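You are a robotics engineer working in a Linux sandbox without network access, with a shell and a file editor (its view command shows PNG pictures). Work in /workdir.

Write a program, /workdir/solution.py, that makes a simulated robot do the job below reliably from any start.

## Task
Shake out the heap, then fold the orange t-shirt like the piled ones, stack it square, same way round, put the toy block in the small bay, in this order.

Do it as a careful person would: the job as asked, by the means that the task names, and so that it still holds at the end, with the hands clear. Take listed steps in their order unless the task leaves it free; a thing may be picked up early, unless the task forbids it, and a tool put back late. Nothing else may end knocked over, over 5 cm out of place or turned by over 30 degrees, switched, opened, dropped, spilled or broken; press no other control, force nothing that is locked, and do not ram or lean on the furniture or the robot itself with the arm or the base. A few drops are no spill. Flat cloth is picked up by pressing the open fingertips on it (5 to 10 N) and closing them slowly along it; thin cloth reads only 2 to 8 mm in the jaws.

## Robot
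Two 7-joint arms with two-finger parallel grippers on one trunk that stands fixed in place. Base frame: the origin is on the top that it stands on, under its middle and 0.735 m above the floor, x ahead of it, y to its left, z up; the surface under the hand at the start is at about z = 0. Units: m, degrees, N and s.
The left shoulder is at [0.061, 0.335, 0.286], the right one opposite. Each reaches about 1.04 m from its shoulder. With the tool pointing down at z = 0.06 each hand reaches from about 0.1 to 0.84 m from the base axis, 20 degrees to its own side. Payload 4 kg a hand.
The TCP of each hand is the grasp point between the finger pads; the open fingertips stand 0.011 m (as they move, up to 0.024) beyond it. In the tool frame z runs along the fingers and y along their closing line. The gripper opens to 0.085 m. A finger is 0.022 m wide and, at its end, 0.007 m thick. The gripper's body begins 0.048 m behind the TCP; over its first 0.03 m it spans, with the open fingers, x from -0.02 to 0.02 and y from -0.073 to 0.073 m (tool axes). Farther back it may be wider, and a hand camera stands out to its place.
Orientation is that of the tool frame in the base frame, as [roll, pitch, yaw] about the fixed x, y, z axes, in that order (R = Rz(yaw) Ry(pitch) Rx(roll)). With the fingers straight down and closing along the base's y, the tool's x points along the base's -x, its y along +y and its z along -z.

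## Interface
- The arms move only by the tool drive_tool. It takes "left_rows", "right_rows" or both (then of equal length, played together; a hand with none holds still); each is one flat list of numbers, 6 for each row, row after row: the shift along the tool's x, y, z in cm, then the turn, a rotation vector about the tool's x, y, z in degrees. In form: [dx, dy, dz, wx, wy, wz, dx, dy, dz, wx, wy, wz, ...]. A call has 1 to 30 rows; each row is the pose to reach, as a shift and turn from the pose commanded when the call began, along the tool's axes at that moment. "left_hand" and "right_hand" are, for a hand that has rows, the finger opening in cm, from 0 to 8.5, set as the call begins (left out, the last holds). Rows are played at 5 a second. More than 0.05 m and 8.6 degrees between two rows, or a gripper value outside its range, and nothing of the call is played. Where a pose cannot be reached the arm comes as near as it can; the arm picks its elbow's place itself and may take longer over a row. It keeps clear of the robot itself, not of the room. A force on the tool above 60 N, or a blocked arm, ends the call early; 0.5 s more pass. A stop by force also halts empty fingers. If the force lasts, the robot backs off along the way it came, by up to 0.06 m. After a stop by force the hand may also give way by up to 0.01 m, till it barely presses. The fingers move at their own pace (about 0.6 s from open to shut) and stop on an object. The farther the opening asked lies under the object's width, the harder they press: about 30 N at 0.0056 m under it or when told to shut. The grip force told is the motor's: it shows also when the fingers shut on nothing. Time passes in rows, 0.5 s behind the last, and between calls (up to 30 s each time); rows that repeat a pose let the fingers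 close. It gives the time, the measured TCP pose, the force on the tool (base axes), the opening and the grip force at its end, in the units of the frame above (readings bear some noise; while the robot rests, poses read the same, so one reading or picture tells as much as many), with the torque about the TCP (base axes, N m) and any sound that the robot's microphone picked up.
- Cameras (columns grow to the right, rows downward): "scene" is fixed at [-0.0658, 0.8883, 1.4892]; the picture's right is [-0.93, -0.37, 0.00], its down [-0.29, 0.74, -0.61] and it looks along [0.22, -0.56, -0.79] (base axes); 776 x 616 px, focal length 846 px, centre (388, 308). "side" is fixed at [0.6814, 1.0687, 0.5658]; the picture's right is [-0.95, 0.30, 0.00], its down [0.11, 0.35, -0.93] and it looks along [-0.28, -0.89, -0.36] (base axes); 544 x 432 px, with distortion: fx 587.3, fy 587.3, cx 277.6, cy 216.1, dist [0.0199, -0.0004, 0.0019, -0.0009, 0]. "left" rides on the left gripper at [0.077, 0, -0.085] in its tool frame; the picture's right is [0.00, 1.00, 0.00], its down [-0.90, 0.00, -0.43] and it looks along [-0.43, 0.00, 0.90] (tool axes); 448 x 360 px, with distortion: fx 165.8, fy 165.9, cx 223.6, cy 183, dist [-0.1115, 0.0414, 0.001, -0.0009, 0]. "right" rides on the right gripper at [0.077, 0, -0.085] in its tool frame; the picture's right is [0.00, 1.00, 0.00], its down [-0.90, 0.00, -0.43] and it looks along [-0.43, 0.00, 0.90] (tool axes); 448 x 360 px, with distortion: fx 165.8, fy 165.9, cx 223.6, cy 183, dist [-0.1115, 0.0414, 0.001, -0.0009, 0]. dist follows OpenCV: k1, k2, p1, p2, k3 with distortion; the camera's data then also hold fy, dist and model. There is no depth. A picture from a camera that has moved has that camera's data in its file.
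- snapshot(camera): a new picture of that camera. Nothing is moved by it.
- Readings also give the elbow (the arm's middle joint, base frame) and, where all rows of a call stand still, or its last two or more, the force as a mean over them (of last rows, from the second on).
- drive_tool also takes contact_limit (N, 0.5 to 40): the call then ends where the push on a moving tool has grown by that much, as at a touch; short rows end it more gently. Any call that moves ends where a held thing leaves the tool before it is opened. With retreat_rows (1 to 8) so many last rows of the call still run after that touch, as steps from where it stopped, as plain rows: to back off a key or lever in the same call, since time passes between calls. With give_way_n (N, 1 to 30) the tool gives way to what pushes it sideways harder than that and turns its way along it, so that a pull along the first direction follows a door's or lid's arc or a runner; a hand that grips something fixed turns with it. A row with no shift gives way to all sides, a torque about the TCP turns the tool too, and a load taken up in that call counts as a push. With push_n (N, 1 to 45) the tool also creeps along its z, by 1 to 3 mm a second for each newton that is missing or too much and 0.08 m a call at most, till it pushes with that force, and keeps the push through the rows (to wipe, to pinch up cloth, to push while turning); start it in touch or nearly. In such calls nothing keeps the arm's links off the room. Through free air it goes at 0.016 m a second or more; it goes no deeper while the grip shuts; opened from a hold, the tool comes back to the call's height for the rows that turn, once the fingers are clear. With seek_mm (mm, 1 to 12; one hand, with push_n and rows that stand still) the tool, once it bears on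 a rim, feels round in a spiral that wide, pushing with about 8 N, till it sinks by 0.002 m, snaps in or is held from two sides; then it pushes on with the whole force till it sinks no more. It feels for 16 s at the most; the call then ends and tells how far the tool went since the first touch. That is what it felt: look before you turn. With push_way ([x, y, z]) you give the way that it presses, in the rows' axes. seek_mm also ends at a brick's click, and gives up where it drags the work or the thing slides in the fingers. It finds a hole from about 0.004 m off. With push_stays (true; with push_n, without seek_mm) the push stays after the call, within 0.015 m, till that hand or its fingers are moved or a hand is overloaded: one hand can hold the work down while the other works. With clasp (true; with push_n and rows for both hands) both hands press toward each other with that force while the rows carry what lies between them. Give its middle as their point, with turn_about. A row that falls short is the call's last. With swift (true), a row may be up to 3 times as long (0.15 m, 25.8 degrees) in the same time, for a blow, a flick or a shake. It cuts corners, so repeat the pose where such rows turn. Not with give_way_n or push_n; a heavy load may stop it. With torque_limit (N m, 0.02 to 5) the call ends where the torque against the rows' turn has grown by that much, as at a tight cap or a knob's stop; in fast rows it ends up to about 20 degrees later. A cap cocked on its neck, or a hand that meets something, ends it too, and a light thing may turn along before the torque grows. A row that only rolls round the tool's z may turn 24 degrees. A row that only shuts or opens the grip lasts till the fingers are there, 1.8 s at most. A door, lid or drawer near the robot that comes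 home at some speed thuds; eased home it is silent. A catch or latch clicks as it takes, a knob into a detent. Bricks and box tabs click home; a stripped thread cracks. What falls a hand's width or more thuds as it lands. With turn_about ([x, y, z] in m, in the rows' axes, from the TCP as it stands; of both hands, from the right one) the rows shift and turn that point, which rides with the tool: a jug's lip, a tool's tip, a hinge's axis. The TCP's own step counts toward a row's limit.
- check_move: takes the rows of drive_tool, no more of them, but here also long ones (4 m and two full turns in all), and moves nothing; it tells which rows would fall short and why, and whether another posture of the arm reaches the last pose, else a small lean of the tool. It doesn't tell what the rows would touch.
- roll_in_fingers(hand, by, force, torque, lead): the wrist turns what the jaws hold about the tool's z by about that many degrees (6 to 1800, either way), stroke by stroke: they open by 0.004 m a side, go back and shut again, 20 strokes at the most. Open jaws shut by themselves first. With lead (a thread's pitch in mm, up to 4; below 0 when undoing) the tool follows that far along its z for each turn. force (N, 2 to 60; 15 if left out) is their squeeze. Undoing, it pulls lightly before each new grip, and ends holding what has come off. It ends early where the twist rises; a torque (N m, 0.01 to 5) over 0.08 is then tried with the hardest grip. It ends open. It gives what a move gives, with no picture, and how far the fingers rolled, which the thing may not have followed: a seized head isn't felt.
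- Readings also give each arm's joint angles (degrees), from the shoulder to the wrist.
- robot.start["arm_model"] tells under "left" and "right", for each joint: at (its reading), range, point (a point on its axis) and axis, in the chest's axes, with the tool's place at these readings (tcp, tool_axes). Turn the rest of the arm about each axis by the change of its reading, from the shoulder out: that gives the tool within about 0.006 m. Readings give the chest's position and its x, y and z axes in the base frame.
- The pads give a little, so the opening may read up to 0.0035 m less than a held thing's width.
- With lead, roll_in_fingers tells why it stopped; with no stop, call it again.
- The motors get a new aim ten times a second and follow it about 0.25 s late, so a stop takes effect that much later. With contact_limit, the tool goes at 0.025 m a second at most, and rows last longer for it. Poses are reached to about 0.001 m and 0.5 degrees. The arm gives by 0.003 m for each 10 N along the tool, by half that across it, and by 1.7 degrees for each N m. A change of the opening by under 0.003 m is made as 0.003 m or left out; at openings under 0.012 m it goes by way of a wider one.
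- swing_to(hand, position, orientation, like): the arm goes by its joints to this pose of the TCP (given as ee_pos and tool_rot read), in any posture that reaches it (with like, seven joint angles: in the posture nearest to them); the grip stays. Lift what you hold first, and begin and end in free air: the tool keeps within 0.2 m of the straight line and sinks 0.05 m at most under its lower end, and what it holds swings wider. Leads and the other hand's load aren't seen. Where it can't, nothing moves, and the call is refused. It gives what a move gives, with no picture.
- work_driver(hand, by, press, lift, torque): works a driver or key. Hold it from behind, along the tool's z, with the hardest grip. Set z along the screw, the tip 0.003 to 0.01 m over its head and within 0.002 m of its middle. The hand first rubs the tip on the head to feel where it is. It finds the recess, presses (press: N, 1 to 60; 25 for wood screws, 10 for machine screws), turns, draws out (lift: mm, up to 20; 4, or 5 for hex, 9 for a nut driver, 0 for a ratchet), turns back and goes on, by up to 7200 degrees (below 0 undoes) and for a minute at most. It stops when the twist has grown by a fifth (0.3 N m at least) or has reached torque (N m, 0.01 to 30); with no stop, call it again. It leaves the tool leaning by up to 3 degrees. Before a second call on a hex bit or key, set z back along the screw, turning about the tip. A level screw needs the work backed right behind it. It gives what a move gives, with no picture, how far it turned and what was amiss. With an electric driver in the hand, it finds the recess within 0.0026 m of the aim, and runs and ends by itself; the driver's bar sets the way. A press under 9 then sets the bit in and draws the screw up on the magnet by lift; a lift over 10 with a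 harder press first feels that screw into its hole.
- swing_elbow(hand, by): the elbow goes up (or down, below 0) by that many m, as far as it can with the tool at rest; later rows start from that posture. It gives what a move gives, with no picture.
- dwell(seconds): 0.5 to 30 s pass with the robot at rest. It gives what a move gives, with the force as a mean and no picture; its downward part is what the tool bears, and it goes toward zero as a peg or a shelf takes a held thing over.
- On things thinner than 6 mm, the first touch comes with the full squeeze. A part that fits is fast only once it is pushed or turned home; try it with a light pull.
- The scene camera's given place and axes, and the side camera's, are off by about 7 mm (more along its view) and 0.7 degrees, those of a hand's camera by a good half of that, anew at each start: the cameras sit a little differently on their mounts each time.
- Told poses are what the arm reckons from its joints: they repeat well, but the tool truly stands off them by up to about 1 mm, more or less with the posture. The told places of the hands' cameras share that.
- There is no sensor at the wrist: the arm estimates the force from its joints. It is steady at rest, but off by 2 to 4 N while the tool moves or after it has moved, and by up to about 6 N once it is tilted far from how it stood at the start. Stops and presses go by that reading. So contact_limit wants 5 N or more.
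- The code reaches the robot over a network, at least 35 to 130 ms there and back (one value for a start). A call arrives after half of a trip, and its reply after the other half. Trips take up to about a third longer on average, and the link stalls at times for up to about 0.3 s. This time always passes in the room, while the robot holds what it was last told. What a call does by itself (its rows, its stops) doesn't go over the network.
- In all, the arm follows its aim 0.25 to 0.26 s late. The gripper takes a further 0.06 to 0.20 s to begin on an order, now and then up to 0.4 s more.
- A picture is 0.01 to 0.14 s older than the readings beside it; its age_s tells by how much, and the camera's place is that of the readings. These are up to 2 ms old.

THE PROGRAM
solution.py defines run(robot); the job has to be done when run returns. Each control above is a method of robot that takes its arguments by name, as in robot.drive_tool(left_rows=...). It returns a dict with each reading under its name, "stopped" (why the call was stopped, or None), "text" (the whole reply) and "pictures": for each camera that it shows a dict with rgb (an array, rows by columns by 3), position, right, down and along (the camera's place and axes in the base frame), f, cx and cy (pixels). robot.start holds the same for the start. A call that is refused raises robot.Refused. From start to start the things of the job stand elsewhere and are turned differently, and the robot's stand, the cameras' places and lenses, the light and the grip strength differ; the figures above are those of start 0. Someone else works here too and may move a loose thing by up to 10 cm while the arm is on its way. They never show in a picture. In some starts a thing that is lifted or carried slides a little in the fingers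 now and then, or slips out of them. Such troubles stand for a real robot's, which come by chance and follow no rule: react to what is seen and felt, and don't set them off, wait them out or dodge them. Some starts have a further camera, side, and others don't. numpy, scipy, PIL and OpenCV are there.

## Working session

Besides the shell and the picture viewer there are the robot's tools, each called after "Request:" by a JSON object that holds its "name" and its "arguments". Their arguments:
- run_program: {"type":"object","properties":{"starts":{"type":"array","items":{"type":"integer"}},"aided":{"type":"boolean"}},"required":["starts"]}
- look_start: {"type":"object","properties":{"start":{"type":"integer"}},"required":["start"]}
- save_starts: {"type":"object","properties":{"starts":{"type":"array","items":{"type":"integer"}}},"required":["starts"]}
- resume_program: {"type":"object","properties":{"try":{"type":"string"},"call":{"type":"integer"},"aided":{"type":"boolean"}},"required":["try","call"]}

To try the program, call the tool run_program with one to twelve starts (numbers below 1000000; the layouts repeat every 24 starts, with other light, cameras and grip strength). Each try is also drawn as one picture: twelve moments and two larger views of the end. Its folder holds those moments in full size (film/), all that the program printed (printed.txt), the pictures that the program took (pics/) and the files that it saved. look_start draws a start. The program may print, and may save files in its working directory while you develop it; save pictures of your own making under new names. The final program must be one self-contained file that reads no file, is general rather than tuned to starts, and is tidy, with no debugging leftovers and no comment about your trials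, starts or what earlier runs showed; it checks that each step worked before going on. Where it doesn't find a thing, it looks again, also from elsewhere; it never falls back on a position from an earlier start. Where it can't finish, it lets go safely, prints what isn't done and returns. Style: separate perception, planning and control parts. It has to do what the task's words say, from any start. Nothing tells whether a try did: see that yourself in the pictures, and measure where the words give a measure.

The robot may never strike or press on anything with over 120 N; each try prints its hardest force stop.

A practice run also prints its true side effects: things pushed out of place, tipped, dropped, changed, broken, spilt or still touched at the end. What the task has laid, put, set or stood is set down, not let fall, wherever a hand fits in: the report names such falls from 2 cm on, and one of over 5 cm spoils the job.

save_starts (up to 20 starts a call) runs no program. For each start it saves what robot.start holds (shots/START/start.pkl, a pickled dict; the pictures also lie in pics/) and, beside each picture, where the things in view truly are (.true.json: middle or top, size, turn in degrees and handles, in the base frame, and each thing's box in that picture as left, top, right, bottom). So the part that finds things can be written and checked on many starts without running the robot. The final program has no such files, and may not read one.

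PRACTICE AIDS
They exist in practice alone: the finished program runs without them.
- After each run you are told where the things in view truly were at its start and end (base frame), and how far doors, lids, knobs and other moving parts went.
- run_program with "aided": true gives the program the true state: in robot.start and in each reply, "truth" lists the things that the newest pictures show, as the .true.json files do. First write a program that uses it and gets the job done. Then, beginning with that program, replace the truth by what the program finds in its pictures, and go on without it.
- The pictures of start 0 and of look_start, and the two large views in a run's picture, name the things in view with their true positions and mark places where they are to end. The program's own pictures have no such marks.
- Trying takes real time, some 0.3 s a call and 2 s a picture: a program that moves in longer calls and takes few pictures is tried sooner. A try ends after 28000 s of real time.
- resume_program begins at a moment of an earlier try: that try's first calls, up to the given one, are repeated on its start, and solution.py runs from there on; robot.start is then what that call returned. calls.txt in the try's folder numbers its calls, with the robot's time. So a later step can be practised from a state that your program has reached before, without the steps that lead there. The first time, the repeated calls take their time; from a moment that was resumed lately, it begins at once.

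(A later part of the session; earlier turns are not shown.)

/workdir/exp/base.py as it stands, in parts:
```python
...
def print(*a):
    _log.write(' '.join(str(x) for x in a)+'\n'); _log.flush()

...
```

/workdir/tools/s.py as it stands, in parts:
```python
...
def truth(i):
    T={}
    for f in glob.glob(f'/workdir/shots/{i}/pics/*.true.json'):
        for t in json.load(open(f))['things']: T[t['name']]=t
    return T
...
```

```bash
cd /workdir && cat src/d_ctl.py
```

```text
# ----------------------------------------------------------------- control

class Arms:
    """Plays planned motions on the robot and keeps its latest readings."""

    ROWS_A_CALL = 14

    def __init__(self, robot):
        self.robot, self.reading = robot, robot.start
        self.pose, self.aim, self.holding = {}, {}, ()
        for hand in HANDS:
            heading = bearing(hand, self.measured(hand)[0][:2]) - SIDE[hand] * self.joints(hand)[6]
            self.pose[hand] = np.array([0, 0, 0, heading, 0, 0])
        self.adopt_measured()

    def measured(self, hand):
        return (np.array(self.reading[hand + "_ee_pos"], float),
                Rotation.from_euler("xyz", self.reading[hand + "_tool_rot"], degrees=True).as_matrix())

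    def joints(self, hand):
        return self.reading[hand + "_joint angles"]

    def opening(self, hand):
        return self.reading[hand + "_grip_width"]

    def view(self, camera):
        return View(self.robot.snapshot(camera=camera)["pictures"][camera], self.opening(camera) if camera in HANDS else None)

    def adopt_measured(self, hands=HANDS):
        """Go on from where the hands really are."""
        for hand in hands:
            tcp, axes = self.aim[hand] = self.measured(hand)
            lean = normalised(axes[:2, 2]) * math.degrees(math.acos(min(1, -axes[2, 2])))
            pose = np.r_[tcp + TCP_TO_TIP * axes[:, 2], self.pose[hand][3], lean]
            turn = tool_axes(pose).T @ axes
            pose[3] -= heading_of(turn[:2, 0])
            pose[2] -= fingertip(pose, axes)[2] - pose[2]
            self.pose[hand] = pose

    def raise_elbows(self):
        """The plans count on the elbows being up; on their own they drift sideways."""
        for hand in HANDS:
            tcp, axes = self.measured(hand)
            toward = normalised(tcp - (WRIST_TO_TIP - TCP_TO_TIP) * axes[:, 2] - SHOULDER[hand])
            across = normalised(np.cross((0, 0, 1), toward))
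            elbow = np.array(self.reading[hand + "_elbow"]) - SHOULDER[hand]
            out, up = elbow @ across, elbow @ np.cross(toward, across)
            if abs(out) > 0.08 and self.pose[hand][2] > 0.03:
                rise = (math.hypot(out, up) - up) * np.linalg.norm(toward[:2])
                with contextlib.suppress(self.robot.Refused):
                    self.reading = self.robot.swing_elbow(hand=hand, by=round(max(rise, 0.02), 3))
                    self.aim[hand] = self.measured(hand)

    def untangle(self):
        """Bring an arm whose shoulder or wrist has flipped over back into its usual posture."""
        for hand in HANDS:
            joints, (tcp, _) = self.joints(hand), self.measured(hand)
            if joints[1] < -12 or abs(joints[2]) > 130 or abs(joints[4]) > 100:
                turn = bearing(hand, tcp[:2])
                usual = [-SIDE[hand] * turn, 25, 0, 85, 0, 75, -SIDE[hand] * (self.pose[hand][3] - turn)]
                with contextlib.suppress(self.robot.Refused):
                    self.reading = self.robot.swing_to(hand=hand, position=tcp.tolist(), like=np.clip(usual, -170, 170).tolist(),
                                                       orientation=list(self.reading[hand + "_tool_rot"]))
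                    self.adopt_measured([hand])

    def drive(self, paths, **options):
        """Pass these poses in one call, one a row. Only a call that feels its way may end early."""
        aims = {}
        for hand in HANDS:
            poses = np.array(paths[hand])
            axes = tool_axes(poses)
            tcp = fingertip(poses, axes) - TCP_TO_TIP * axes[:, :, 2]
            origin, frame = self.aim[hand]
            turns = Rotation.from_matrix(frame.T @ axes).as_rotvec(degrees=True)
            options[hand + "_rows"] = np.c_[100 * (tcp - origin) @ frame, turns].round(4).ravel().tolist()
            aims[hand] = poses[-1], (tcp[-1], axes[-1])
        self.reading = self.robot.drive_tool(**options)
        for hand in HANDS:
            self.pose[hand], self.aim[hand] = aims[hand]
        astray = max(np.linalg.norm(self.measured(hand)[0] - self.aim[hand][0]) for hand in HANDS)
        if self.reading["stopped"] or astray > 0.015:
            self.adopt_measured()
            if "contact_limit" not in options or astray > 0.015:
                raise Setback(self.reading["stopped"] or "a hand fell short of its path")

    def rows(self, motion):
        paths = {hand: [self.pose[hand]] for hand in HANDS}
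        for beat in motion:
            turn = 24 if beat.pace == SWIFT else 8
            changes = {hand: beat.ways[hand] - paths[hand][-1] for hand in HANDS}
            count = max(max(np.linalg.norm(change[:3]) / beat.pace, np.linalg.norm(change[3:]) * 1.15 / turn)
                        for change in changes.values())
            count = max(1, math.ceil(count - 1e-6))
            for hand, change in changes.items():
                paths[hand] += [paths[hand][-1] + change * (k + 1) / count for k in range(count)]
        return {hand: path[1:] for hand, path in paths.items()}

    def set_grip(self, hands, opening, sink=0.0):
        paths = {hand: [self.pose[hand] - (0, 0, sink * (hand in hands), 0, 0, 0)] for hand in HANDS}
        self.drive(paths, **{hand + "_hand": 100 * opening for hand in hands})

    def empty(self, hands):
        return [hand for hand in hands if self.opening(hand) < 0.0005]

    def shut(self, hands, opening):
        """Shut the fingers; those that get nothing try again a little lower."""
        self.set_grip(hands, 0)
        for _ in range(2):
            missed = self.empty(hands)
            if missed and opening < 0.06:
                self.set_grip(missed, opening, sink=-0.008)
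                self.set_grip(missed, opening, sink=0.0097)
                self.set_grip(missed, 0)
        if self.empty(hands):
            raise Setback("the fingers shut on nothing")
        self.holding = hands

    def play(self, motion, hands=HANDS):
        """Go through the beats in runs of the same grip and manner, watching what these hands hold."""
        def manner(beat):
            return {"swift": True} if beat.pace == SWIFT else {"contact_limit": 8} if beat.pace == FEEL else {}
        runs, opening, flying, floor = [], 0, False, {}
        for beat in motion:
            if runs and beat.grip is None and runs[-1][0].grip != 0 and manner(beat) == manner(runs[-1][0]):
                runs[-1].append(beat)
            else:
                runs.append([beat])
        for run in runs:
            options = manner(run[0])
            if run[0].grip == 0:
                self.shut(hands, opening)
                continue
            if run[0].grip:
                opening, self.holding = run[0].grip, ()
                options.update({hand + "_hand": 100 * opening for hand in hands})
            paths = self.rows(run)
            for hand, height in floor.items():
                paths[hand] = np.maximum(paths[hand], (-np.inf, -np.inf, height, -np.inf, -np.inf, -np.inf))
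            count = len(paths["left"])
            for part in np.array_split(range(count), math.ceil(count / self.ROWS_A_CALL)):
                if not flying:
                    self.raise_elbows()
                self.drive({hand: [paths[hand][k] for k in part] for hand in HANDS}, **options)
                flying = "swift" in options
                if self.empty(self.holding):
                    raise Setback("what was held has slipped out of the fingers")
            floor = {hand: self.pose[hand][2] for hand in hands if self.reading["stopped"]}

    def let_go(self):
        """Set down whatever is still held, open the fingers and lift the hands clear."""
        def shift(heights, **beat):
            poses = {hand: np.r_[pose[:2], heights.get(hand, pose[2]), pose[3:]] for hand, pose in self.pose.items()}
            with contextlib.suppress(Setback, self.robot.Refused):
                self.play([Beat(poses, **beat)])
        held, self.holding = [hand for hand in self.holding if not self.empty([hand])], ()
        if held:
            shift({hand: min(self.pose[hand][2], 0.1) for hand in held})
            shift({hand: min(self.pose[hand][2], BLOCK_GRIP) for hand in held}, pace=FEEL)
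        shift({}, grip=max(0.03, *(min(self.opening(hand) + 0.015, 0.08) for hand in HANDS)))
        shift({hand: max(self.pose[hand][2], 0.12) for hand in HANDS})
```

```bash
cd /workdir && cat src/e_job.py
```

```text
# --------------------------------------------------------------------- job

class Job:
    """The steps in their order. Each has a check by eye and is repeated while the check fails."""

    def __init__(self, robot):
        self.arms, self.troubles = Arms(robot), (Setback, robot.Refused)
        self.first_views = [View(picture, self.arms.opening(name) if name in HANDS else None)
                            for name, picture in robot.start["pictures"].items()]
        self.cameras = list(robot.start["pictures"])
        self.room = self.views = self.heap = self.laid = self.place = self.shirt = self.folded = None
        self.pile = self.tray = self.block = None
        self.on_pile = self.in_bay = False

    def steps(self):
        return [("finding the things", self.is_surveyed, self.survey, 3),
                ("shaking out the shirt", self.is_spread, self.shake_out, 3),
                ("opening its shoulders", self.is_open, self.open_collar, 3),
                ("folding its sides", self.is_narrow, self.fold_side, 5),
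                ("folding it in half", self.is_halved, self.fold_in_half, 3),
                ("stacking it", self.is_stacked, self.stack, 3),
                ("putting the block in the small bay", self.is_tidy, self.put_block_away, 9)]

    def persist(self, check, act, tries):
        """Returns why the step is not done, or None."""
        reason = None
        for tries_left in range(tries, -1, -1):
            try:
                if check():
                    return None
                if tries_left:
                    reason = "it does not look right"
                    act()
            except self.troubles as trouble:
                reason, self.views = str(trouble), None
                self.arms.let_go()
        return reason

    def move(self, choices, hands=HANDS):
        strain, motion = plan_motion(self.room, choices, self.arms.pose)
        if strain > 80:
            raise Setback("the arms have no clear way")
        self.views = None
        self.arms.play(motion, hands)

    def look(self, frame):
        """Both hands' views from above a place; they stay good until something is moved."""
        if self.views is None:
            self.move(overview(frame.origin, frame.heading))
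            self.arms.untangle()
            self.views = {hand: self.arms.view(hand) for hand in HANDS}
        return self.views

    def look_closely(self, hand, frame, height, alone=False):
        choices = camera_over(hand, frame.origin, frame.heading, height)
        self.move(with_other_aside(self.room, hand, choices) if alone else choices, [hand])
        self.arms.untangle()
        return self.arms.view(hand)

    def search(self, name, find, views=()):
        """Find a thing in these views, or else in new ones from other places over the table."""
        thing = find(views)
        for place in LOOKOUTS:
            if thing is None:
                with contextlib.suppress(Setback):
                    self.move(overview(np.array(place), self.room.wall.heading))
                thing = find([self.arms.view(camera) for camera in self.cameras])
        return found(thing, name)

    def search_block(self, views=()):
        return self.search("block", lambda views: find_block(views, self.room.wall), views)

    def see_shirt(self, height):
        return cloth_outline(self.look(self.place).values(), self.place.origin, height)

    def see_pile(self, views=()):
        place = None if self.pile is None else self.pile.origin
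        for _ in range(3):
            if place is None:
                place = self.search("pile", lambda views: spot(views, TEAL, TRAY_WOOD), views)
            self.room.widen(place, 0.16)
            view = self.look_closely("right", Frame(place, self.room.wall.heading), 0.3)
            pile, place, views = find_pile(view), None, [view]
            if pile:
                self.pile, self.tray = pile, find_tray(view, pile)
                self.room.widen(self.tray.corners(), 0.045)
                return view
        raise Setback("the pile is not in sight")

    def is_surveyed(self):
        return self.laid is not None

    def survey(self):
        self.arms.untangle()
        views, right_hand = self.first_views, self.arms.pose["right"][:2]
        self.room = Room(find_back_wall(views) or Frame((0.75, 0), 0), right_hand)
        heap = self.search("heap", lambda views: spot(views, ORANGE, TABLE_GREY), views)
        ahead, left = self.room.wall.local(heap)
        self.heap = Frame(self.room.wall.at(min(ahead, -0.3), left), self.room.wall.heading)
        views = views + list(self.look(self.heap).values())
        cloth = found(find_cloth(self.views.values(), TABLE_GRID, 0.005), "heap")
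        self.room = Room(self.search("back wall", find_back_wall, views), right_hand)
        self.block = self.search_block(views)
        views.append(self.see_pile(views))
        self.room.note("block", self.block, BLOCK_SIZE)
        self.room.note("pile", self.pile, PILE_TOP)
        solids = [self.tray, self.block, Box((0, 0), 0, 0.14, 0.18)] + [Box(SHOULDER[hand], 0, 0.1, 0.1) for hand in HANDS]
        self.laid = choose_work_place(self.room, free_room([view for view in views if view.on_hand], cloth, solids))

    def is_spread(self):
        if self.place is None:
            return False
        self.shirt = Spread(self.see_shirt(0.004), self.laid.heading)
        return abs(self.shirt.width - BODY_WIDTH) < 0.04 and self.shirt.length > 0.23

    def shake_out(self):
        corners = find_sleeves(self.look(self.heap), self.heap.origin, self.heap.heading)
        self.place = Frame(self.laid.at(-0.17), self.laid.heading)
        self.move([shake_out(corners, self.laid)])

    def is_open(self):
        self.shirt = Spread(self.see_shirt(0.004), self.shirt.frame.heading)
        self.place = Frame(self.shirt.frame.at(-0.21), self.shirt.frame.heading)
        return self.shirt.length > 0.37

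    def open_collar(self):
        seams = {hand: found(flap_edge(self.views[hand], self.shirt.top, 0.01 + SHOULDER_GRIP * SIDE[hand]), "shoulder seam")
                 for hand in HANDS}
        self.move(open_collar(self.shirt.frame, seams))

    def unfolded_sides(self):
        return [sign for sign in (1, -1)
                if max(sign * self.shirt.cuff(sign)[1], sign * self.shirt.side(sign, -0.025)) > FOLD_WIDTH / 2 + 0.045]

    def is_narrow(self):
        self.shirt = Shape(self.see_shirt(0.006), self.shirt.frame)
        return not self.unfolded_sides()

    def fold_side(self):
        shirt, sign = self.shirt, self.unfolded_sides()[0]
        self.move(fold_side(shirt.frame, sign, shirt.side(sign, -0.025), shirt.cuff(sign), shirt.neck()))

    def see_folded(self, outline, heading):
        self.folded = Shape(outline, fitted_box(outline, heading))
        return self.folded.frame

    def back_corners(self, inset):
        """Where to pinch the back end of the folded shirt, near its two sides."""
        sides = {hand: self.folded.side(SIDE[hand], 0.035 - self.folded.frame.length / 2) - SIDE[hand] * inset for hand in HANDS}
        return {hand: (self.folded.back(left), left) for hand, left in sides.items()}

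    def is_halved(self):
        return self.see_folded(self.see_shirt(0.012), self.place.heading).length < 0.26

    def fold_in_half(self):
        strip = self.folded.frame
        self.place = Frame(strip.at(0.1), strip.heading)
        self.move(fold_in_half(strip, self.back_corners(0.017)))

    def is_stacked(self):
        if not self.on_pile:
            return False
        view = self.look_closely("right", self.pile, 0.3, alone=True)
        self.tray = find_tray(view, self.pile)
        packet = self.see_folded(cloth_outline([view], self.pile.origin, PILE_TOP + 0.012), self.pile.heading)
        return np.linalg.norm(packet.origin - self.pile.origin) < 0.016 and abs(wrap(packet.heading - self.pile.heading)) < 6

    def stack(self):
        if not self.on_pile:
            self.see_pile()
        self.room.things.pop("pile", None)
        self.move(stack(self.folded.frame, self.back_corners(0.024), self.pile, PILE_TOP * self.on_pile))
        self.on_pile = True
        self.room.note("pile", self.pile, PILE_TOP + 0.025)

    def bay(self):
        return Frame(self.tray.at(self.tray.length / 2 - BAY_INSET), self.tray.heading)

    def is_tidy(self):
        if self.in_bay:
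            self.in_bay = block_is_in(self.look_closely("right", self.bay(), 0.2, alone=True), self.bay())
        return self.in_bay

    def block_stays(self, view, leeway):
        """Whether the block is where it was thought to be; either way it is then known anew."""
        before, self.block = self.block, self.search_block([view])
        return np.linalg.norm(self.block.origin - before.origin) < leeway

    def put_block_away(self):
        self.room.things.pop("block", None)
        bay = self.bay()
        cost, hand = min((block_hold(self.room, hand, [self.block, bay])[0], hand) for hand in HANDS)
        side = np.sign(bay.local(self.block.origin)[1])
        target, route, floor = bay, [bay.at(0, 0.19 * side), bay.origin], BAY_FLOOR
        if cost > 12 and np.linalg.norm(self.block.origin - self.place.origin) > 0.1:
            target, route, floor = self.place, [self.place.origin], 0.0
            hand = min(HANDS, key=lambda hand: block_hold(self.room, hand, [self.block, target])[0])
        above = Frame(self.block.origin, bearing(hand, self.block.origin))
        if self.block_stays(self.look_closely(hand, above, 0.14, alone=True), 0.04):
            beats = move_block(hand, self.block, route, floor, *block_hold(self.room, hand, [self.block, target])[1:])
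            self.move(with_other_aside(self.room, hand, [beats[:1]]), [hand])
            if self.block_stays(self.arms.view(hand), 0.01):
                self.in_bay = target is bay
                self.move(with_other_aside(self.room, hand, [beats]), [hand])
                self.block = target


def found(thing, name):
    if thing is None:
        raise Setback(f"the {name} is not in sight")
    return thing


def run(robot):
    job = Job(robot)
    steps = job.steps()
    for number, (name, check, act, tries) in enumerate(steps):
        reason = job.persist(check, act, tries)
        if reason:
            print(f"Stopped at {name}: {reason}. Not done:", "; ".join(step[0] for step in steps[number:]))
            return
    print("The shirt is folded and stacked, and the block is in the small bay.")
```

```bash
cd /workdir && cat build.sh && cat exp/dbg.py && cat exp/vary11.py && cat tools/mock2.py && ls tools && nproc
```

```text
#!/bin/bash
cd /workdir; cat src/a_head.py src/b_see.py src/c_plan.py src/d_ctl.py src/e_job.py "$@" > solution.py

# ================= practice wrapper (not part of the final program)
import os, re, pickle, time, traceback
_log = open('log.txt', 'w')
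def log(*a):
    _log.write(' '.join(str(x) for x in a) + '\n'); _log.flush()
np.set_printoptions(precision=3, suppress=True, linewidth=200)

class Tap:
    def __init__(s, robot):
        s.r = robot; s.start = robot.start; s.Refused = robot.Refused; s.tag = 'x'; s.truth = {}; s.n = 0; s.note(robot.start); s.used = {}
    def note(s, r):
        t = r.get('truth') or []
        for th in (t.get('things', t) if isinstance(t, dict) else t):
            old = s.truth.get(th['name']); s.truth[th['name']] = th
            if old and 'centre' in th and 'orange' not in th['name'] and np.abs(np.subtract(old['centre'], th['centre'])).max() > 0.003: log('  MOVED', th['name'], old['centre'], th['centre'], th.get('yaw'), th.get('tilt'))
            if 'orange' in th['name'] and (not old or old['centre'] != th['centre']): log('  truth', th['centre'], th['own_corners'], th['neck'], th['lies_open'], th['top_z'])
    def snapshot(s, camera):
        r = s.r.snapshot(camera=camera); s.n += 1; s.note(r); key = (s.tag, camera); s.used[key] = k = s.used.get(key, -1) + 1
        name = '%s%s_%s' % (s.tag, 'abcdefghijklmnopqrstuvwxyz'[k % 26] if k else '', camera); log('   #%d snap' % s.n, name)
        pickle.dump(r['pictures'][camera], open(name + '.pkl', 'wb')); return r
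    def __getattr__(s, name):
        def call(**k):
            t = time.time()
            try: r = getattr(s.r, name)(**k)
            except s.Refused as e: log('   REFUSED', name, {a: b for a, b in k.items() if 'rows' not in a}, str(e)[:300]); raise
            s.n += 1
            log('   #%d' % s.n, name, len(k.get('left_rows', [])) // 6, {a: (round(b, 3) if isinstance(b, float) else b) for a, b in k.items() if 'rows' not in a}, 't', r.get('time_s'), 'real %.0f' % (time.time() - t), r.get('stopped'))
            if 'left_ee_pos' in r:
                for h in HANDS: log('     ', h[0], r[h + '_ee_pos'], r[h + '_contact_force'], 'w', r[h + '_grip_width'], r[h + '_gripper_force'], np.round(r[h + '_joint angles']).astype(int))
            extra = [l for l in r['text'].split('\n') if l and not l.startswith(('left_', 'right_', 'time_s', 'chest')) and 'joints allow' not in l]
            if extra: log('      !', extra)
            return r
        return call

def F(f): return 'None' if f is None else '%s %.1f' % (f.origin, f.heading) + (' %.3f x %.3f' % (f.length, f.width) if hasattr(f, 'length') else '')

def explain(room, motion):
    g = globals(); real = g['penalty']; out = []
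    names = 'far near j6 j7 az j2 shelf back side table fixed'.split()
    for k, b in enumerate(motion):
        B = {}; row = []
        for h in HANDS:
            got = []; g['penalty'] = lambda x: (got.append(float(np.max(x))), real(x))[1]
            B[h] = room.posture(h, b.ways[h][None])[0][0]; g['penalty'] = real
            row += ['%s.%s %.3f' % (h[0], n, v) for n, v in zip(names, got) if v > 0.008]
        d = np.linalg.norm(B['left'][:, None] - B['right'], axis=2) - RADII[:, None] - RADII
        if d.min() < 0.012: row.append('pair%s %.3f' % (list(map(int, np.unravel_index(d.argmin(), d.shape))), d.min()))
        if row: out.append('%d%s:' % (k, '*' if b.grip == 0 else '') + ' '.join(row))
    if out: log('     ?', ' | '.join(out))

_plan_motion, _run, TAP = plan_motion, run, None
def plan_motion(room, choices, start):
    worst, motion = _plan_motion(room, choices, start); log(TAP.tag, 'strain %.1f' % worst); explain(room, motion)
    for h in HANDS: log('    ', h[0], ' '.join('%d:%d,%d' % (b.ways[h][3], *np.rint(b.ways[h][4:])) + ('*' if b.grip == 0 else '') for b in motion))
    return worst, motion

TAGS = dict(survey='sv', shake_out='heap', is_spread='s1', open_collar='flap', is_open='s2', fold_side='side', is_narrow='s3', fold_in_half='half', is_halved='s4',
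            stack='stack', is_stacked='s5', put_block_away='block', is_tidy='s6')
def traced(name):
    inner = getattr(Job, name)
    def outer(job, *a):
        TAP.tag = TAGS[name]; t0 = time.process_time()
        try: r = inner(job, *a)
        except Setback as e: log('SETBACK', name, e); raise
        T = TAP.truth; note = ''
        if name == 'survey':
            note = ['wall', F(job.room.wall), 'side %.3f' % (job.room.wall.at(0, job.room.side_wall)[1]), 'block', F(job.block), 'pile', F(job.pile), 'tray', F(job.tray), 'laid', F(job.laid)]
        if name in ('is_spread', 'is_open') and job.shirt: s = job.shirt; note = [F(s.frame), 'w %.3f len %.3f' % (s.width, s.length), F(s.top), s.cuff(1), s.cuff(-1)]
        if name == 'is_narrow': note = [job.shirt.cuff(1), job.shirt.cuff(-1), 'neck %.3f' % job.shirt.neck(), 'hem %.3f %.3f' % (job.shirt.side(1, -.025), job.shirt.side(-1, -.025))]
        if name in ('is_halved', 'is_stacked') and job.folded and (name == 'is_halved' or job.on_pile):
            loc = job.folded.local; b = job.folded.frame; note = [F(b), 'all', np.ptp(loc, axis=0), 'widths', np.array([np.ptp(loc[abs(loc[:, 0] - a * b.length) < 0.005, 1]) if (abs(loc[:, 0] - a * b.length) < 0.005).any() else 0 for a in np.linspace(-0.42, 0.42, 6)])]
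            if name == 'is_stacked': note += ['off', job.pile.local(b.origin), '%.1f' % wrap(b.heading - job.pile.heading)]
        if name == 'put_block_away': note = [F(job.block), job.in_bay]
        if name in ('survey', 'stack') and 'folded teal t-shirt' in T:
            t = T['folded teal t-shirt']; P = Frame(t['centre'], t['yaw'] + 90); note = list(note) + ['pile true', F(P), 'pile err', P.local(job.pile.origin), '%.1f' % wrap(job.pile.heading - P.heading), 'bay err', job.bay().origin - T['small bay']['top'][:2]]
        log('=', name, r, *note, 'cpu %.1f' % (time.process_time() - t0)); return r
    setattr(Job, name, outer)
for _name in TAGS: traced(_name)

def run(robot):
    global TAP
    m = re.search(r'start(\d+)', os.getcwd()); number = int(m.group(1)) if m else 0
    TAP = Tap(robot); VARY(number // 24 % 12); log('tune', TUNE)
    try: _run(TAP)
    except Exception: log('CRASH', traceback.format_exc()); print('crash')

def VARY(k):
    TUNE['flap_press'], TUNE['flap_tilt'] = ((0.006, 0), (0.0075, 0), (0.005, 6))[k % 3]
    TUNE['creases'] = ({1: (0.085, 0.087), -1: (0.082, 0.068)}, {1: (0.080, 0.082), -1: (0.078, 0.066)}, {1: (0.082, 0.082), -1: (0.082, 0.073)})[k // 4]
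"""Kinematic stand-in with crude pictures: catches logic errors before a real try."""
from tools.s import *
from scipy.spatial.transform import Rotation as Rot
import runpy
HN=('left','right')
def fr(o,h):
    h=np.radians(h); A=np.array([[np.cos(h),np.sin(h)],[-np.sin(h),np.cos(h)]]); return lambda P: np.array(o[:2])+np.array(P,float)@A
def rect(l,w,c=0): return [(c+l/2,w/2),(c+l/2,-w/2),(c-l/2,-w/2),(c-l/2,w/2)]
def sym(P): return P+[(a,-b) for a,b in P[::-1]]
class Refused(Exception): pass
class Mock:
    Refused=Refused
    def __init__(s,i):
        s.start=start(i); s.T=truth(i); s.start['truth']=list(s.T.values()); s.t=0; s.stage=0; s.held=False; s.i=i
        s.pose={h:(np.array(s.start[h+'_ee_pos']),Rot.from_euler('xyz',s.start[h+'_tool_rot'],degrees=True).as_matrix()) for h in HN}; s.w=dict.fromkeys(HN,0.085)
        S=mod(); s.wall=S.find_back_wall([S.View(p,0.085 if n in HN else None) for n,p in s.start['pictures'].items()])
        sh=s.T['orange t-shirt']; n=np.array(sh['neck'])-sh['centre']
        s.cloth=fr(sh['centre'],np.degrees(np.arctan2(n[1],n[0])))([(.086,-.096),(.129,-.019),(.08,.05),(0,.08),(-.092,.08),(-.09,0),(-.06,-.07)]); s.cz=0.005
        s.block=np.array(s.T['toy block']['centre'][:2]); s.byaw=s.T['toy block']['yaw']; s.rows=0
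    def reply(s):
        r=dict(s.start); r['time_s']=round(s.t,1); r['text']=''; r['stopped']=None
        for h in HN:
            sh=np.array([.061,.335*(1 if h=='left' else -1),.286]); r[h+'_elbow']=sh+(0,0,.4); r[h+'_joint angles']=[0,30,0,80,0,80,0]
        for h in HN: r[h+'_ee_pos']=s.pose[h][0].round(4); r[h+'_tool_rot']=Rot.from_matrix(s.pose[h][1]).as_euler('xyz',degrees=True); r[h+'_grip_width']=s.w[h]
        return r
    def snapshot(s,camera):
        p=dict(s.start['pictures'][camera])
        if camera in HN:
            t,R=s.pose[camera]; p.update(position=t+R@[.077,0,-.085],right=R@[0,1,0],down=R@[-.9027,0,-.4302],along=R@[-.4302,0,.9027])
            v,u=np.indices((360,448)); K=np.array([[p['f'],0,p['cx']],[0,p['fy'],p['cy']],[0,0,1]])
            xy=cv2.undistortPoints(np.c_[u.ravel(),v.ravel()].astype(float)[:,None],K,np.array(p['dist']))[:,0]
            d=p['along']+xy[:,:1]*p['right']+xy[:,1:]*p['down']; im=np.full((360*448,3),170,np.uint8)
            te=s.T['folded teal t-shirt']; P=fr(te['centre'],te['yaw']+90)
            polys=[(P(rect(.36,.25,-.031)),.018,(120,105,80)),(P(rect(.205,.172)),.04,(45,80,77)),(P(rect(.01,.07,.06)),.047,(38,68,66)),(fr(s.block,s.byaw)(rect(.04,.04)),.04,(160,112,85)),(s.cloth,s.cz,(140,80,43))]+[(q,.005,(105,60,32)) for q in getattr(s,'lines',[])]
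            for k,c in enumerate([(110,45,42),(150,130,60),(50,85,64),(50,72,98)]): polys.append((fr(s.wall.origin,s.wall.heading)(np.array(rect(.05,.06))+(0,.1*k-.15)),.03,c))
            for poly,z,c in polys:
                k=(z-p['position'][2])/np.minimum(d[:,2],-1e-3); X=p['position'][:2]+k[:,None]*d[:,:2]
                m=np.zeros((1200,2000),np.uint8); cv2.fillPoly(m,[np.rint((poly[:,::-1]+(1,.2))*1000).astype(np.int32)],1)
                I=np.rint((X+(.2,1))*1000).astype(int); ok=(I>=0).all(1)&(I<(1200,2000)).all(1); ok[ok]=m[I[ok,0],I[ok,1]]>0; im[ok]=c
            p['rgb']=im.reshape(360,448,3)
        r=s.reply(); r['pictures']={camera:p}; return r
    def tips(s): return [s.pose[h][0]+.024*s.pose[h][1][:,2] for h in HN]
    def release(s):
        a,b=s.tips(); d=a-b; h=np.degrees(np.arctan2(d[1],d[0]))-90; s.stage+=1
        if s.stage==1:
            s.F=fr(fr((a+b)/2,h)([(.287,-.028)])[0],h-4); s.cloth=s.F(sym([(0,.157),(-.21,.157),(-.25,.235),(-.285,.23)])); s.lines=[s.F([(-.18,k*.07),(-.177,k*.07),(-.212,k*.15),(-.215,k*.15)]) for k in (1,-1)]
        if s.stage==2: s.lines=[]; s.cloth=s.F(sym([(0,.157),(-.27,.157),(-.28,.21),(-.33,.24),(-.38,.16),(-.426,.055)]))
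        if s.stage==3: s.cloth=s.F([(0,.09),(-.41,.09),(-.426,.05),(-.426,-.055),(-.38,-.16),(-.33,-.24),(-.28,-.21),(-.27,-.157),(0,-.157)])
        if s.stage==4: s.cloth=s.F(sym([(0,.09),(-.405,.09),(-.426,.055)])); s.cz=.008
        if s.stage==5: s.cloth=s.F(sym([(0.015,.055),(0,.09),(-.2,.09)])); s.cz=.015
        if s.stage==6: s.cloth=fr((a+b)/2,h)(rect(.21,.18,.09)); s.cz=.06
    def drive_tool(s,left_rows=None,right_rows=None,swift=False,left_hand=None,right_hand=None,**kw):
        rows={h:np.array(r).reshape(-1,6) for h,r in (('left',left_rows),('right',right_rows)) if r is not None}
        g=dict(left=left_hand,right=right_hand)
        if s.held and any(g[h] for h in HN):
            if s.held=='cloth': s.release()
            else: s.block=s.tips()[HN.index(s.held)][:2]
            s.held=False
        for h in HN:
            if g[h] is not None: s.w[h]=max(g[h]/100,0.003)
        for h,t in zip(HN,s.tips()):
            if g[h] is not None and np.linalg.norm(t[:2]-s.block)<0.02 and t[2]<.04 and g[h]<4: s.held=h; s.w[h]=0.039
        if left_hand==0 and right_hand==0: s.held='cloth'
        for h,r in rows.items():
            assert 1<=len(r)<=30; s.rows+=len(r)/2
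            r=np.r_[np.zeros((1,6)),r]; k=3 if swift else 1
            assert np.linalg.norm(np.diff(r[:,:3],axis=0),axis=1).max()<5*k,'step'
            q=Rot.from_rotvec(r[:,3:],degrees=True); assert np.degrees((q[:-1].inv()*q[1:]).magnitude()).max()<8.6*k,'turn'
            p,R=s.pose[h]; s.pose[h]=(p+R@r[-1,:3]/100,R@q[-1].as_matrix())
        s.t+=0.3+0.2*len(r); return s.reply()
    def dwell(s,seconds): s.t+=seconds; return s.reply()
    def swing_elbow(s,**k): return s.reply()
    def swing_to(s,**k): return s.reply()
def go(k,path='/workdir/solution.py'):
    d=f'/tmp/mock_start{k}'; os.makedirs(d,exist_ok=True); os.chdir(d)
    m=Mock(k%24); runpy.run_path(path)['run'](m); os.chdir('/workdir'); return m
if __name__=='__main__':
    for k in map(int,sys.argv[1:]):
        t=time.time()
        try: m=go(k); err='t=%.0f'%m.t
        except Exception as e:
            import traceback; err=traceback.format_exc()[-500:]
        L=open(f'/tmp/mock_start{k}/log.txt').read().split('\n')
        print(k,[l[l.index('laid'):l.index('pile err')] for l in L if l.startswith('= survey')],' '.join(l.replace(' strain ',':') for l in L if ' strain' in l and float(l.split()[-1])>1.5),[l[:90] for l in L if l.startswith(('SETB','CRASH'))],err,'%.0fs'%(time.time()-t),flush=True)
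geo.py
grips.py
kin.py
mock.py
mock2.py
mont.py
neck.py
neckrow.py
s.py
sides.py
stages.py
swivel.py
v.py
2
```

View /workdir/start0/pics/000_scene.png

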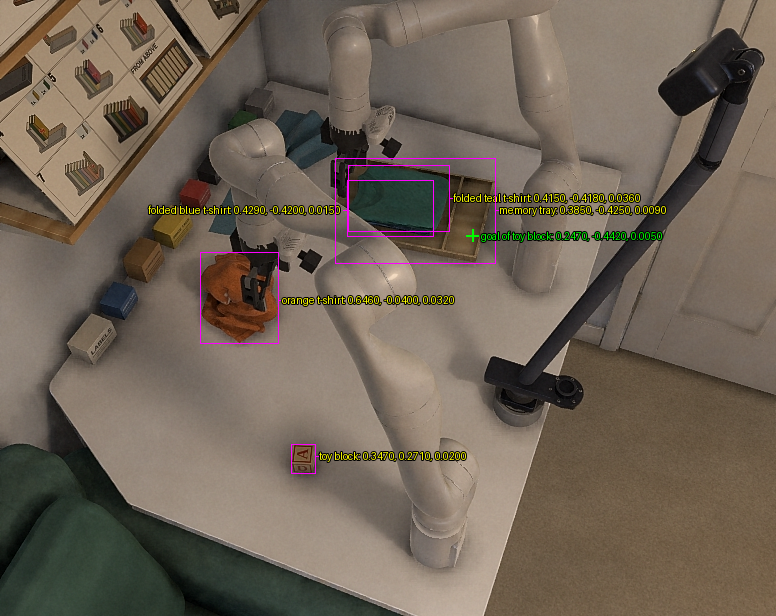

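```bash
cd /workdir && ./build.sh exp/dbg.py exp/vary11.py && (timeout 560 python -m tools.mock2 7 10 16 23 0 1 2 3 > out/m1.txt 2>&1 & timeout 560 python -m tools.mock2 4 5 6 8 9 11 12 13 > out/m2.txt 2>&1; wait; cat out/m1.txt out/m2.txt)
```

```text
The shirt is folded and stacked, and the block is in the small bay.
7 ['laid [0.55  0.198] 36.0 pile true [ 0.563 -0.292] 50.0 '] heap:17.3 side:6.3 s3:2.5 s3:2.2 half:3.7 s4:3.1 stack:3.1 [] t=170 13s
The shirt is folded and stacked, and the block is in the small bay.
10 ['laid [0.581 0.396] 48.0 pile true [ 0.38  -0.205] 3.0 ']  [] t=178 12s
The shirt is folded and stacked, and the block is in the small bay.
16 ['laid [0.581 0.416] 48.0 pile true [ 0.384 -0.187] 19.0 ']  [] t=175 12s
The shirt is folded and stacked, and the block is in the small bay.
23 ['laid [0.612 0.425] 24.0 pile true [ 0.342 -0.122] -7.0 '] side:60.7 half:1.7 [] t=177 12s
The shirt is folded and stacked, and the block is in the small bay.
0 ['laid [ 0.692 -0.105] -24.0 pile true [ 0.415 -0.418] 8.0 '] half:2.8 stack:1.8 [] t=173 12s
The shirt is folded and stacked, and the block is in the small bay.
1 ['laid [ 0.622 -0.025] -30.0 pile true [ 0.399 -0.337] 14.0 '] side:1.8 stack:2.7 [] t=176 11s
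The shirt is folded and stacked, and the block is in the small bay.
2 ['laid [0.622 0.165] 30.0 pile true [ 0.372 -0.479] 9.0 ']  [] t=179 11s
The shirt is folded and stacked, and the block is in the small bay.
3 ['laid [0.616 0.361] 42.0 pile true [ 0.39  -0.246] 23.0 ']  [] t=174 11s
The shirt is folded and stacked, and the block is in the small bay.
4 ['laid [0.636 0.361] 42.0 pile true [ 0.417 -0.256] 15.0 '] stack:4.2 [] t=177 13s
The shirt is folded and stacked, and the block is in the small bay.
5 ['laid [0.622 0.225] 30.0 pile true [ 0.421 -0.347] -20.0 ']  [] t=169 12s
The shirt is folded and stacked, and the block is in the small bay.
6 ['laid [0.622 0.17 ] 30.0 pile true [ 0.427 -0.45 ] -1.0 ']  [] t=162 11s
The shirt is folded and stacked, and the block is in the small bay.
8 ['laid [0.57  0.183] 36.0 pile true [ 0.357 -0.4  ] 10.0 '] heap:1.8 stack:1.6 block:1.9 [] t=175 12s
The shirt is folded and stacked, and the block is in the small bay.
9 ['laid [0.72  0.165] 18.0 pile true [ 0.414 -0.36 ] 0.0 ']  [] t=159 12s
The shirt is folded and stacked, and the block is in the small bay.
11 ['laid [ 0.652 -0.045] -24.0 pile true [ 0.381 -0.353] -4.0 ']  [] t=171 12s
The shirt is folded and stacked, and the block is in the small bay.
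12 ['laid [0.7   0.145] 18.0 pile true [ 0.384 -0.362] -13.0 '] half:3.4 [] t=163 12s
The shirt is folded and stacked, and the block is in the small bay.
13 ['laid [ 0.622 -0.165] -30.0 pile true [ 0.401 -0.48 ] -17.0 '] half:7.2 block:5.8 block:5.8 [] t=159 11s
```

```bash
cd /workdir && (timeout 560 python -m tools.mock2 14 15 17 18 > out/m1.txt 2>&1 & timeout 560 python -m tools.mock2 19 20 21 22 > out/m2.txt 2>&1; wait; grep -v '^The' out/m1.txt out/m2.txt); grep -A1 'side strain' /tmp/mock_start23/log.txt | cut -c1-600; grep -A1 'heap strain' /tmp/mock_start7/log.txt | cut -c1-600; grep '^= survey' /tmp/mock_start23/log.txt /tmp/mock_start7/log.txt
```

```text
out/m1.txt:14 ['laid [0.632 0.23 ] 24.0 pile true [ 0.375 -0.329] -12.0 '] half:12.7 [] t=173 12s
out/m1.txt:15 ['laid [ 0.622 -0.045] -30.0 pile true [ 0.413 -0.359] -1.0 '] stack:2.4 [] t=170 11s
out/m1.txt:Stopped at putting the block in the small bay: it does not look right. Not done: putting the block in the small bay
out/m1.txt:17 ['laid [0.652 0.185] 24.0 pile true [ 0.345 -0.562] -2.0 '] half:1.6 block:40.9 block:41.1 block:41.1 block:41.1 block:41.1 block:41.1 block:41.1 block:41.1 block:41.1 [] t=243 15s
out/m1.txt:18 ['laid [0.63  0.223] 36.0 pile true [ 0.446 -0.336] -11.0 '] half:1.8 [] t=169 12s
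out/m2.txt:19 ['laid [ 0.642 -0.105] -30.0 pile true [ 0.36  -0.419] 6.0 '] stack:2.8 [] t=175 12s
out/m2.txt:20 ['laid [ 0.622 -0.165] -30.0 pile true [ 0.437 -0.561] 4.0 '] half:7.2 [] t=168 11s
out/m2.txt:21 ['laid [ 0.7   -0.045] -18.0 pile true [ 0.375 -0.385] 22.0 '] block:6.9 [] t=175 12s
out/m2.txt:22 ['laid [ 0.662 -0.145] -30.0 pile true [ 0.412 -0.45 ] 11.0 '] block:12.8 block:12.8 [] t=162 12s
side strain 60.7
     ? 6:r.far 0.037 | 7:r.far 0.038 | 8*:r.far 0.038
--
side strain 0.2
     l 96:3,-6 78:2,-4 60:1,-3 42:8,5 24:18,8 24:9,4 24:9,4 24:9,4 24:9,4* 24:11,0 24:13,-5 24:15,-10 24:8,-18 24:6,-14 24:7,-19 24:7,-19 24:7,-19 24:7,-19 24:7,-19
heap strain 0.1
     l 107:2,17 107:-3,19 107:6,14
--
heap strain 17.3
     ? 3:l.az 0.014 | 4:l.az 0.015 | 5:l.near 0.012 | 6:l.shelf 0.011 | 7:l.j7 0.008 l.shelf 0.009 | 8:l.j7 0.008 | 9*:l.j7 0.008 | 10:l.near 0.010 | 17:l.j2 0.008 | 19:l.j2 0.008 | 21:l.j7 0.010 | 22:l.az 0.013 | 23:l.shelf 0.014 | 24:l.shelf 0.014 | 25:l.shelf 0.014 | 27:l.j7 0.010
/tmp/mock_start23/log.txt:= survey None wall [0.819 0.037] 1.7 side -0.402 block [0.303 0.583] 7.8 0.041 x 0.035 pile [ 0.342 -0.122] -7.2 0.202 x 0.170 tray [ 0.311 -0.118] 172.8 0.358 x 0.248 laid [0.612 0.425] 24.0 pile true [ 0.342 -0.122] -7.0 pile err [-0.  0.] -0.2 bay err [0.001 0.001] cpu 7.9
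/tmp/mock_start7/log.txt:= survey None wall [0.756 0.125] 44.8 side -0.121 block [0.009 0.146] 63.4 0.025 x 0.023 pile [ 0.563 -0.292] 49.9 0.202 x 0.170 tray [ 0.543 -0.316] -130.1 0.358 x 0.248 laid [0.55  0.198] 36.0 pile true [ 0.563 -0.292] 50.0 pile err [-0. -0.] -0.1 bay err [0.001 0.001] cpu 8.5
```

```bash
cd /workdir && grep -n -A60 '^= is_stacked True' /tmp/mock_start17/log.txt | grep -v '^\S*      [lr] \[' | cut -c1-420 | head -50; grep '^= survey' /tmp/mock_start17/log.txt
```

```text
274:= is_stacked True [ 0.347 -0.559] -1.8 0.211 x 0.180 all [0.213 0.182] widths [0.182 0.178 0.18  0.18  0.178 0.18 ] off [0.002 0.004] 0.3 cpu 0.3
275-= is_tidy False cpu 0.0
276-block strain 0.1
277-     l 1:0,0 1:0,0 1:0,0 1:0,0 1:0,0 1:0,0 1:0,0 1:0,0 1:0,0 1:0,0
278-     r -92:-10,0 -84:-10,-1 -77:-10,-2 -70:-9,-3 -62:0,0 -55:0,0 -47:0,0 -40:0,0 -33:0,0 -25:0,0
279-   #81 drive_tool 2 {} t 146.5 real 0 None
282-   #82 drive_tool 9 {'right_hand': 2.0} t 148.8 real 0 None
285-   #83 drive_tool 9 {'right_hand': 2.0} t 151.1 real 0 None
288-   #84 snap block_right
289-block strain 40.9
290-     ? 3:r.far 0.031
291-     l 1:0,0 1:0,0 1:0,0 1:0,0
292-     r -25:0,0 13:0,-4 53:-8,-2 92:1,-12
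293-   #85 drive_tool 1 {} t 151.8 real 0 None
296-   #86 drive_tool 9 {'right_hand': 7.5} t 154.1 real 0 None
299-   #87 drive_tool 9 {'right_hand': 7.5} t 156.4 real 0 None
302-   #88 snap blockb_right
303-= put_block_away None [0.337 0.228] 2.9 0.041 x 0.022 False cpu 0.4
304-= is_tidy False cpu 0.0
305-block strain 0.0
306-     l 1:0,0 1:0,0 1:0,0 1:0,0
307-     r 92:0,-2 53:6,0 13:0,-4 -26:0,0
308-   #89 drive_tool 2 {} t 157.3 real 0 None
311-   #90 drive_tool 9 {'right_hand': 2.0} t 159.6 real 0 None
314-   #91 drive_tool 9 {'right_hand': 2.0} t 161.9 real 0 None
317-   #92 snap blockc_right
318-block strain 41.1
319-     ? 3:r.far 0.031
320-     l 1:0,0 1:0,0 1:0,0 1:0,0
321-     r -26:0,0 13:0,-4 53:0,-8 92:1,-12
322-   #93 drive_tool 1 {} t 162.6 real 0 None
325-   #94 drive_tool 9 {'right_hand': 7.5} t 164.9 real 0 None
328-   #95 drive_tool 9 {'right_hand': 7.5} t 167.2 real 0 None
331-   #96 snap blockd_right
332-= put_block_away None [0.337 0.228] 2.7 0.041 x 0.022 False cpu 0.4
333-= is_tidy False cpu 0.0
334-block strain 0.0
= survey None wall [ 0.828 -0.273] 2.0 side -0.724 block [0.336 0.235] -0.0 0.035 x 0.032 pile [ 0.345 -0.562] -2.1 0.201 x 0.169 tray [ 0.314 -0.561] 177.9 0.358 x 0.248 laid [0.652 0.185] 24.0 pile true [ 0.345 -0.562] -2.0 pile err [-0.  0.] -0.1 bay err [ 0.001 -0.001] cpu 7.4
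```

```bash
cd /workdir && cat tools/s.py; ls shots/17 shots/17/pics; python - <<E
from tools.s import *
T=truth(17)
for k,v in T.items(): print(k,{a:b for a,b in v.items() if a in('centre','yaw','size','top')})
E
```

```text
from tools.v import *
import json,time
def mod(parts=('a_head','b_see')):
    g={}; exec(compile(''.join(open(f'/workdir/src/{p}.py').read() for p in parts),'src','exec'),g)
    import types; return types.SimpleNamespace(**g)
def truth(i):
    T={}
    for f in glob.glob(f'/workdir/shots/{i}/pics/*.true.json'):
        for t in json.load(open(f))['things']: T[t['name']]=t
    return T
def start(i): return pk(f'/workdir/shots/{i}/start.pkl')
shots/17:
pics
start.pkl

shots/17/pics:
000_left.json
000_left.png
000_left.true.json
000_right.json
000_right.png
000_right.true.json
000_scene.json
000_scene.png
000_scene.true.json
000_side.json
000_side.png
000_side.true.json
orange t-shirt {'centre': [0.63, 0.015, 0.032]}
toy block {'centre': [0.336, 0.238, 0.02], 'size': [0.04, 0.04, 0.04], 'yaw': -86.0}
small bay {'top': [0.175, -0.555, 0.005], 'size': [0.238, 0.07], 'yaw': -93.0}
folded teal t-shirt {'centre': [0.345, -0.562, 0.036], 'size': [0.189, 0.229, 0.021], 'yaw': -92.0}
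```

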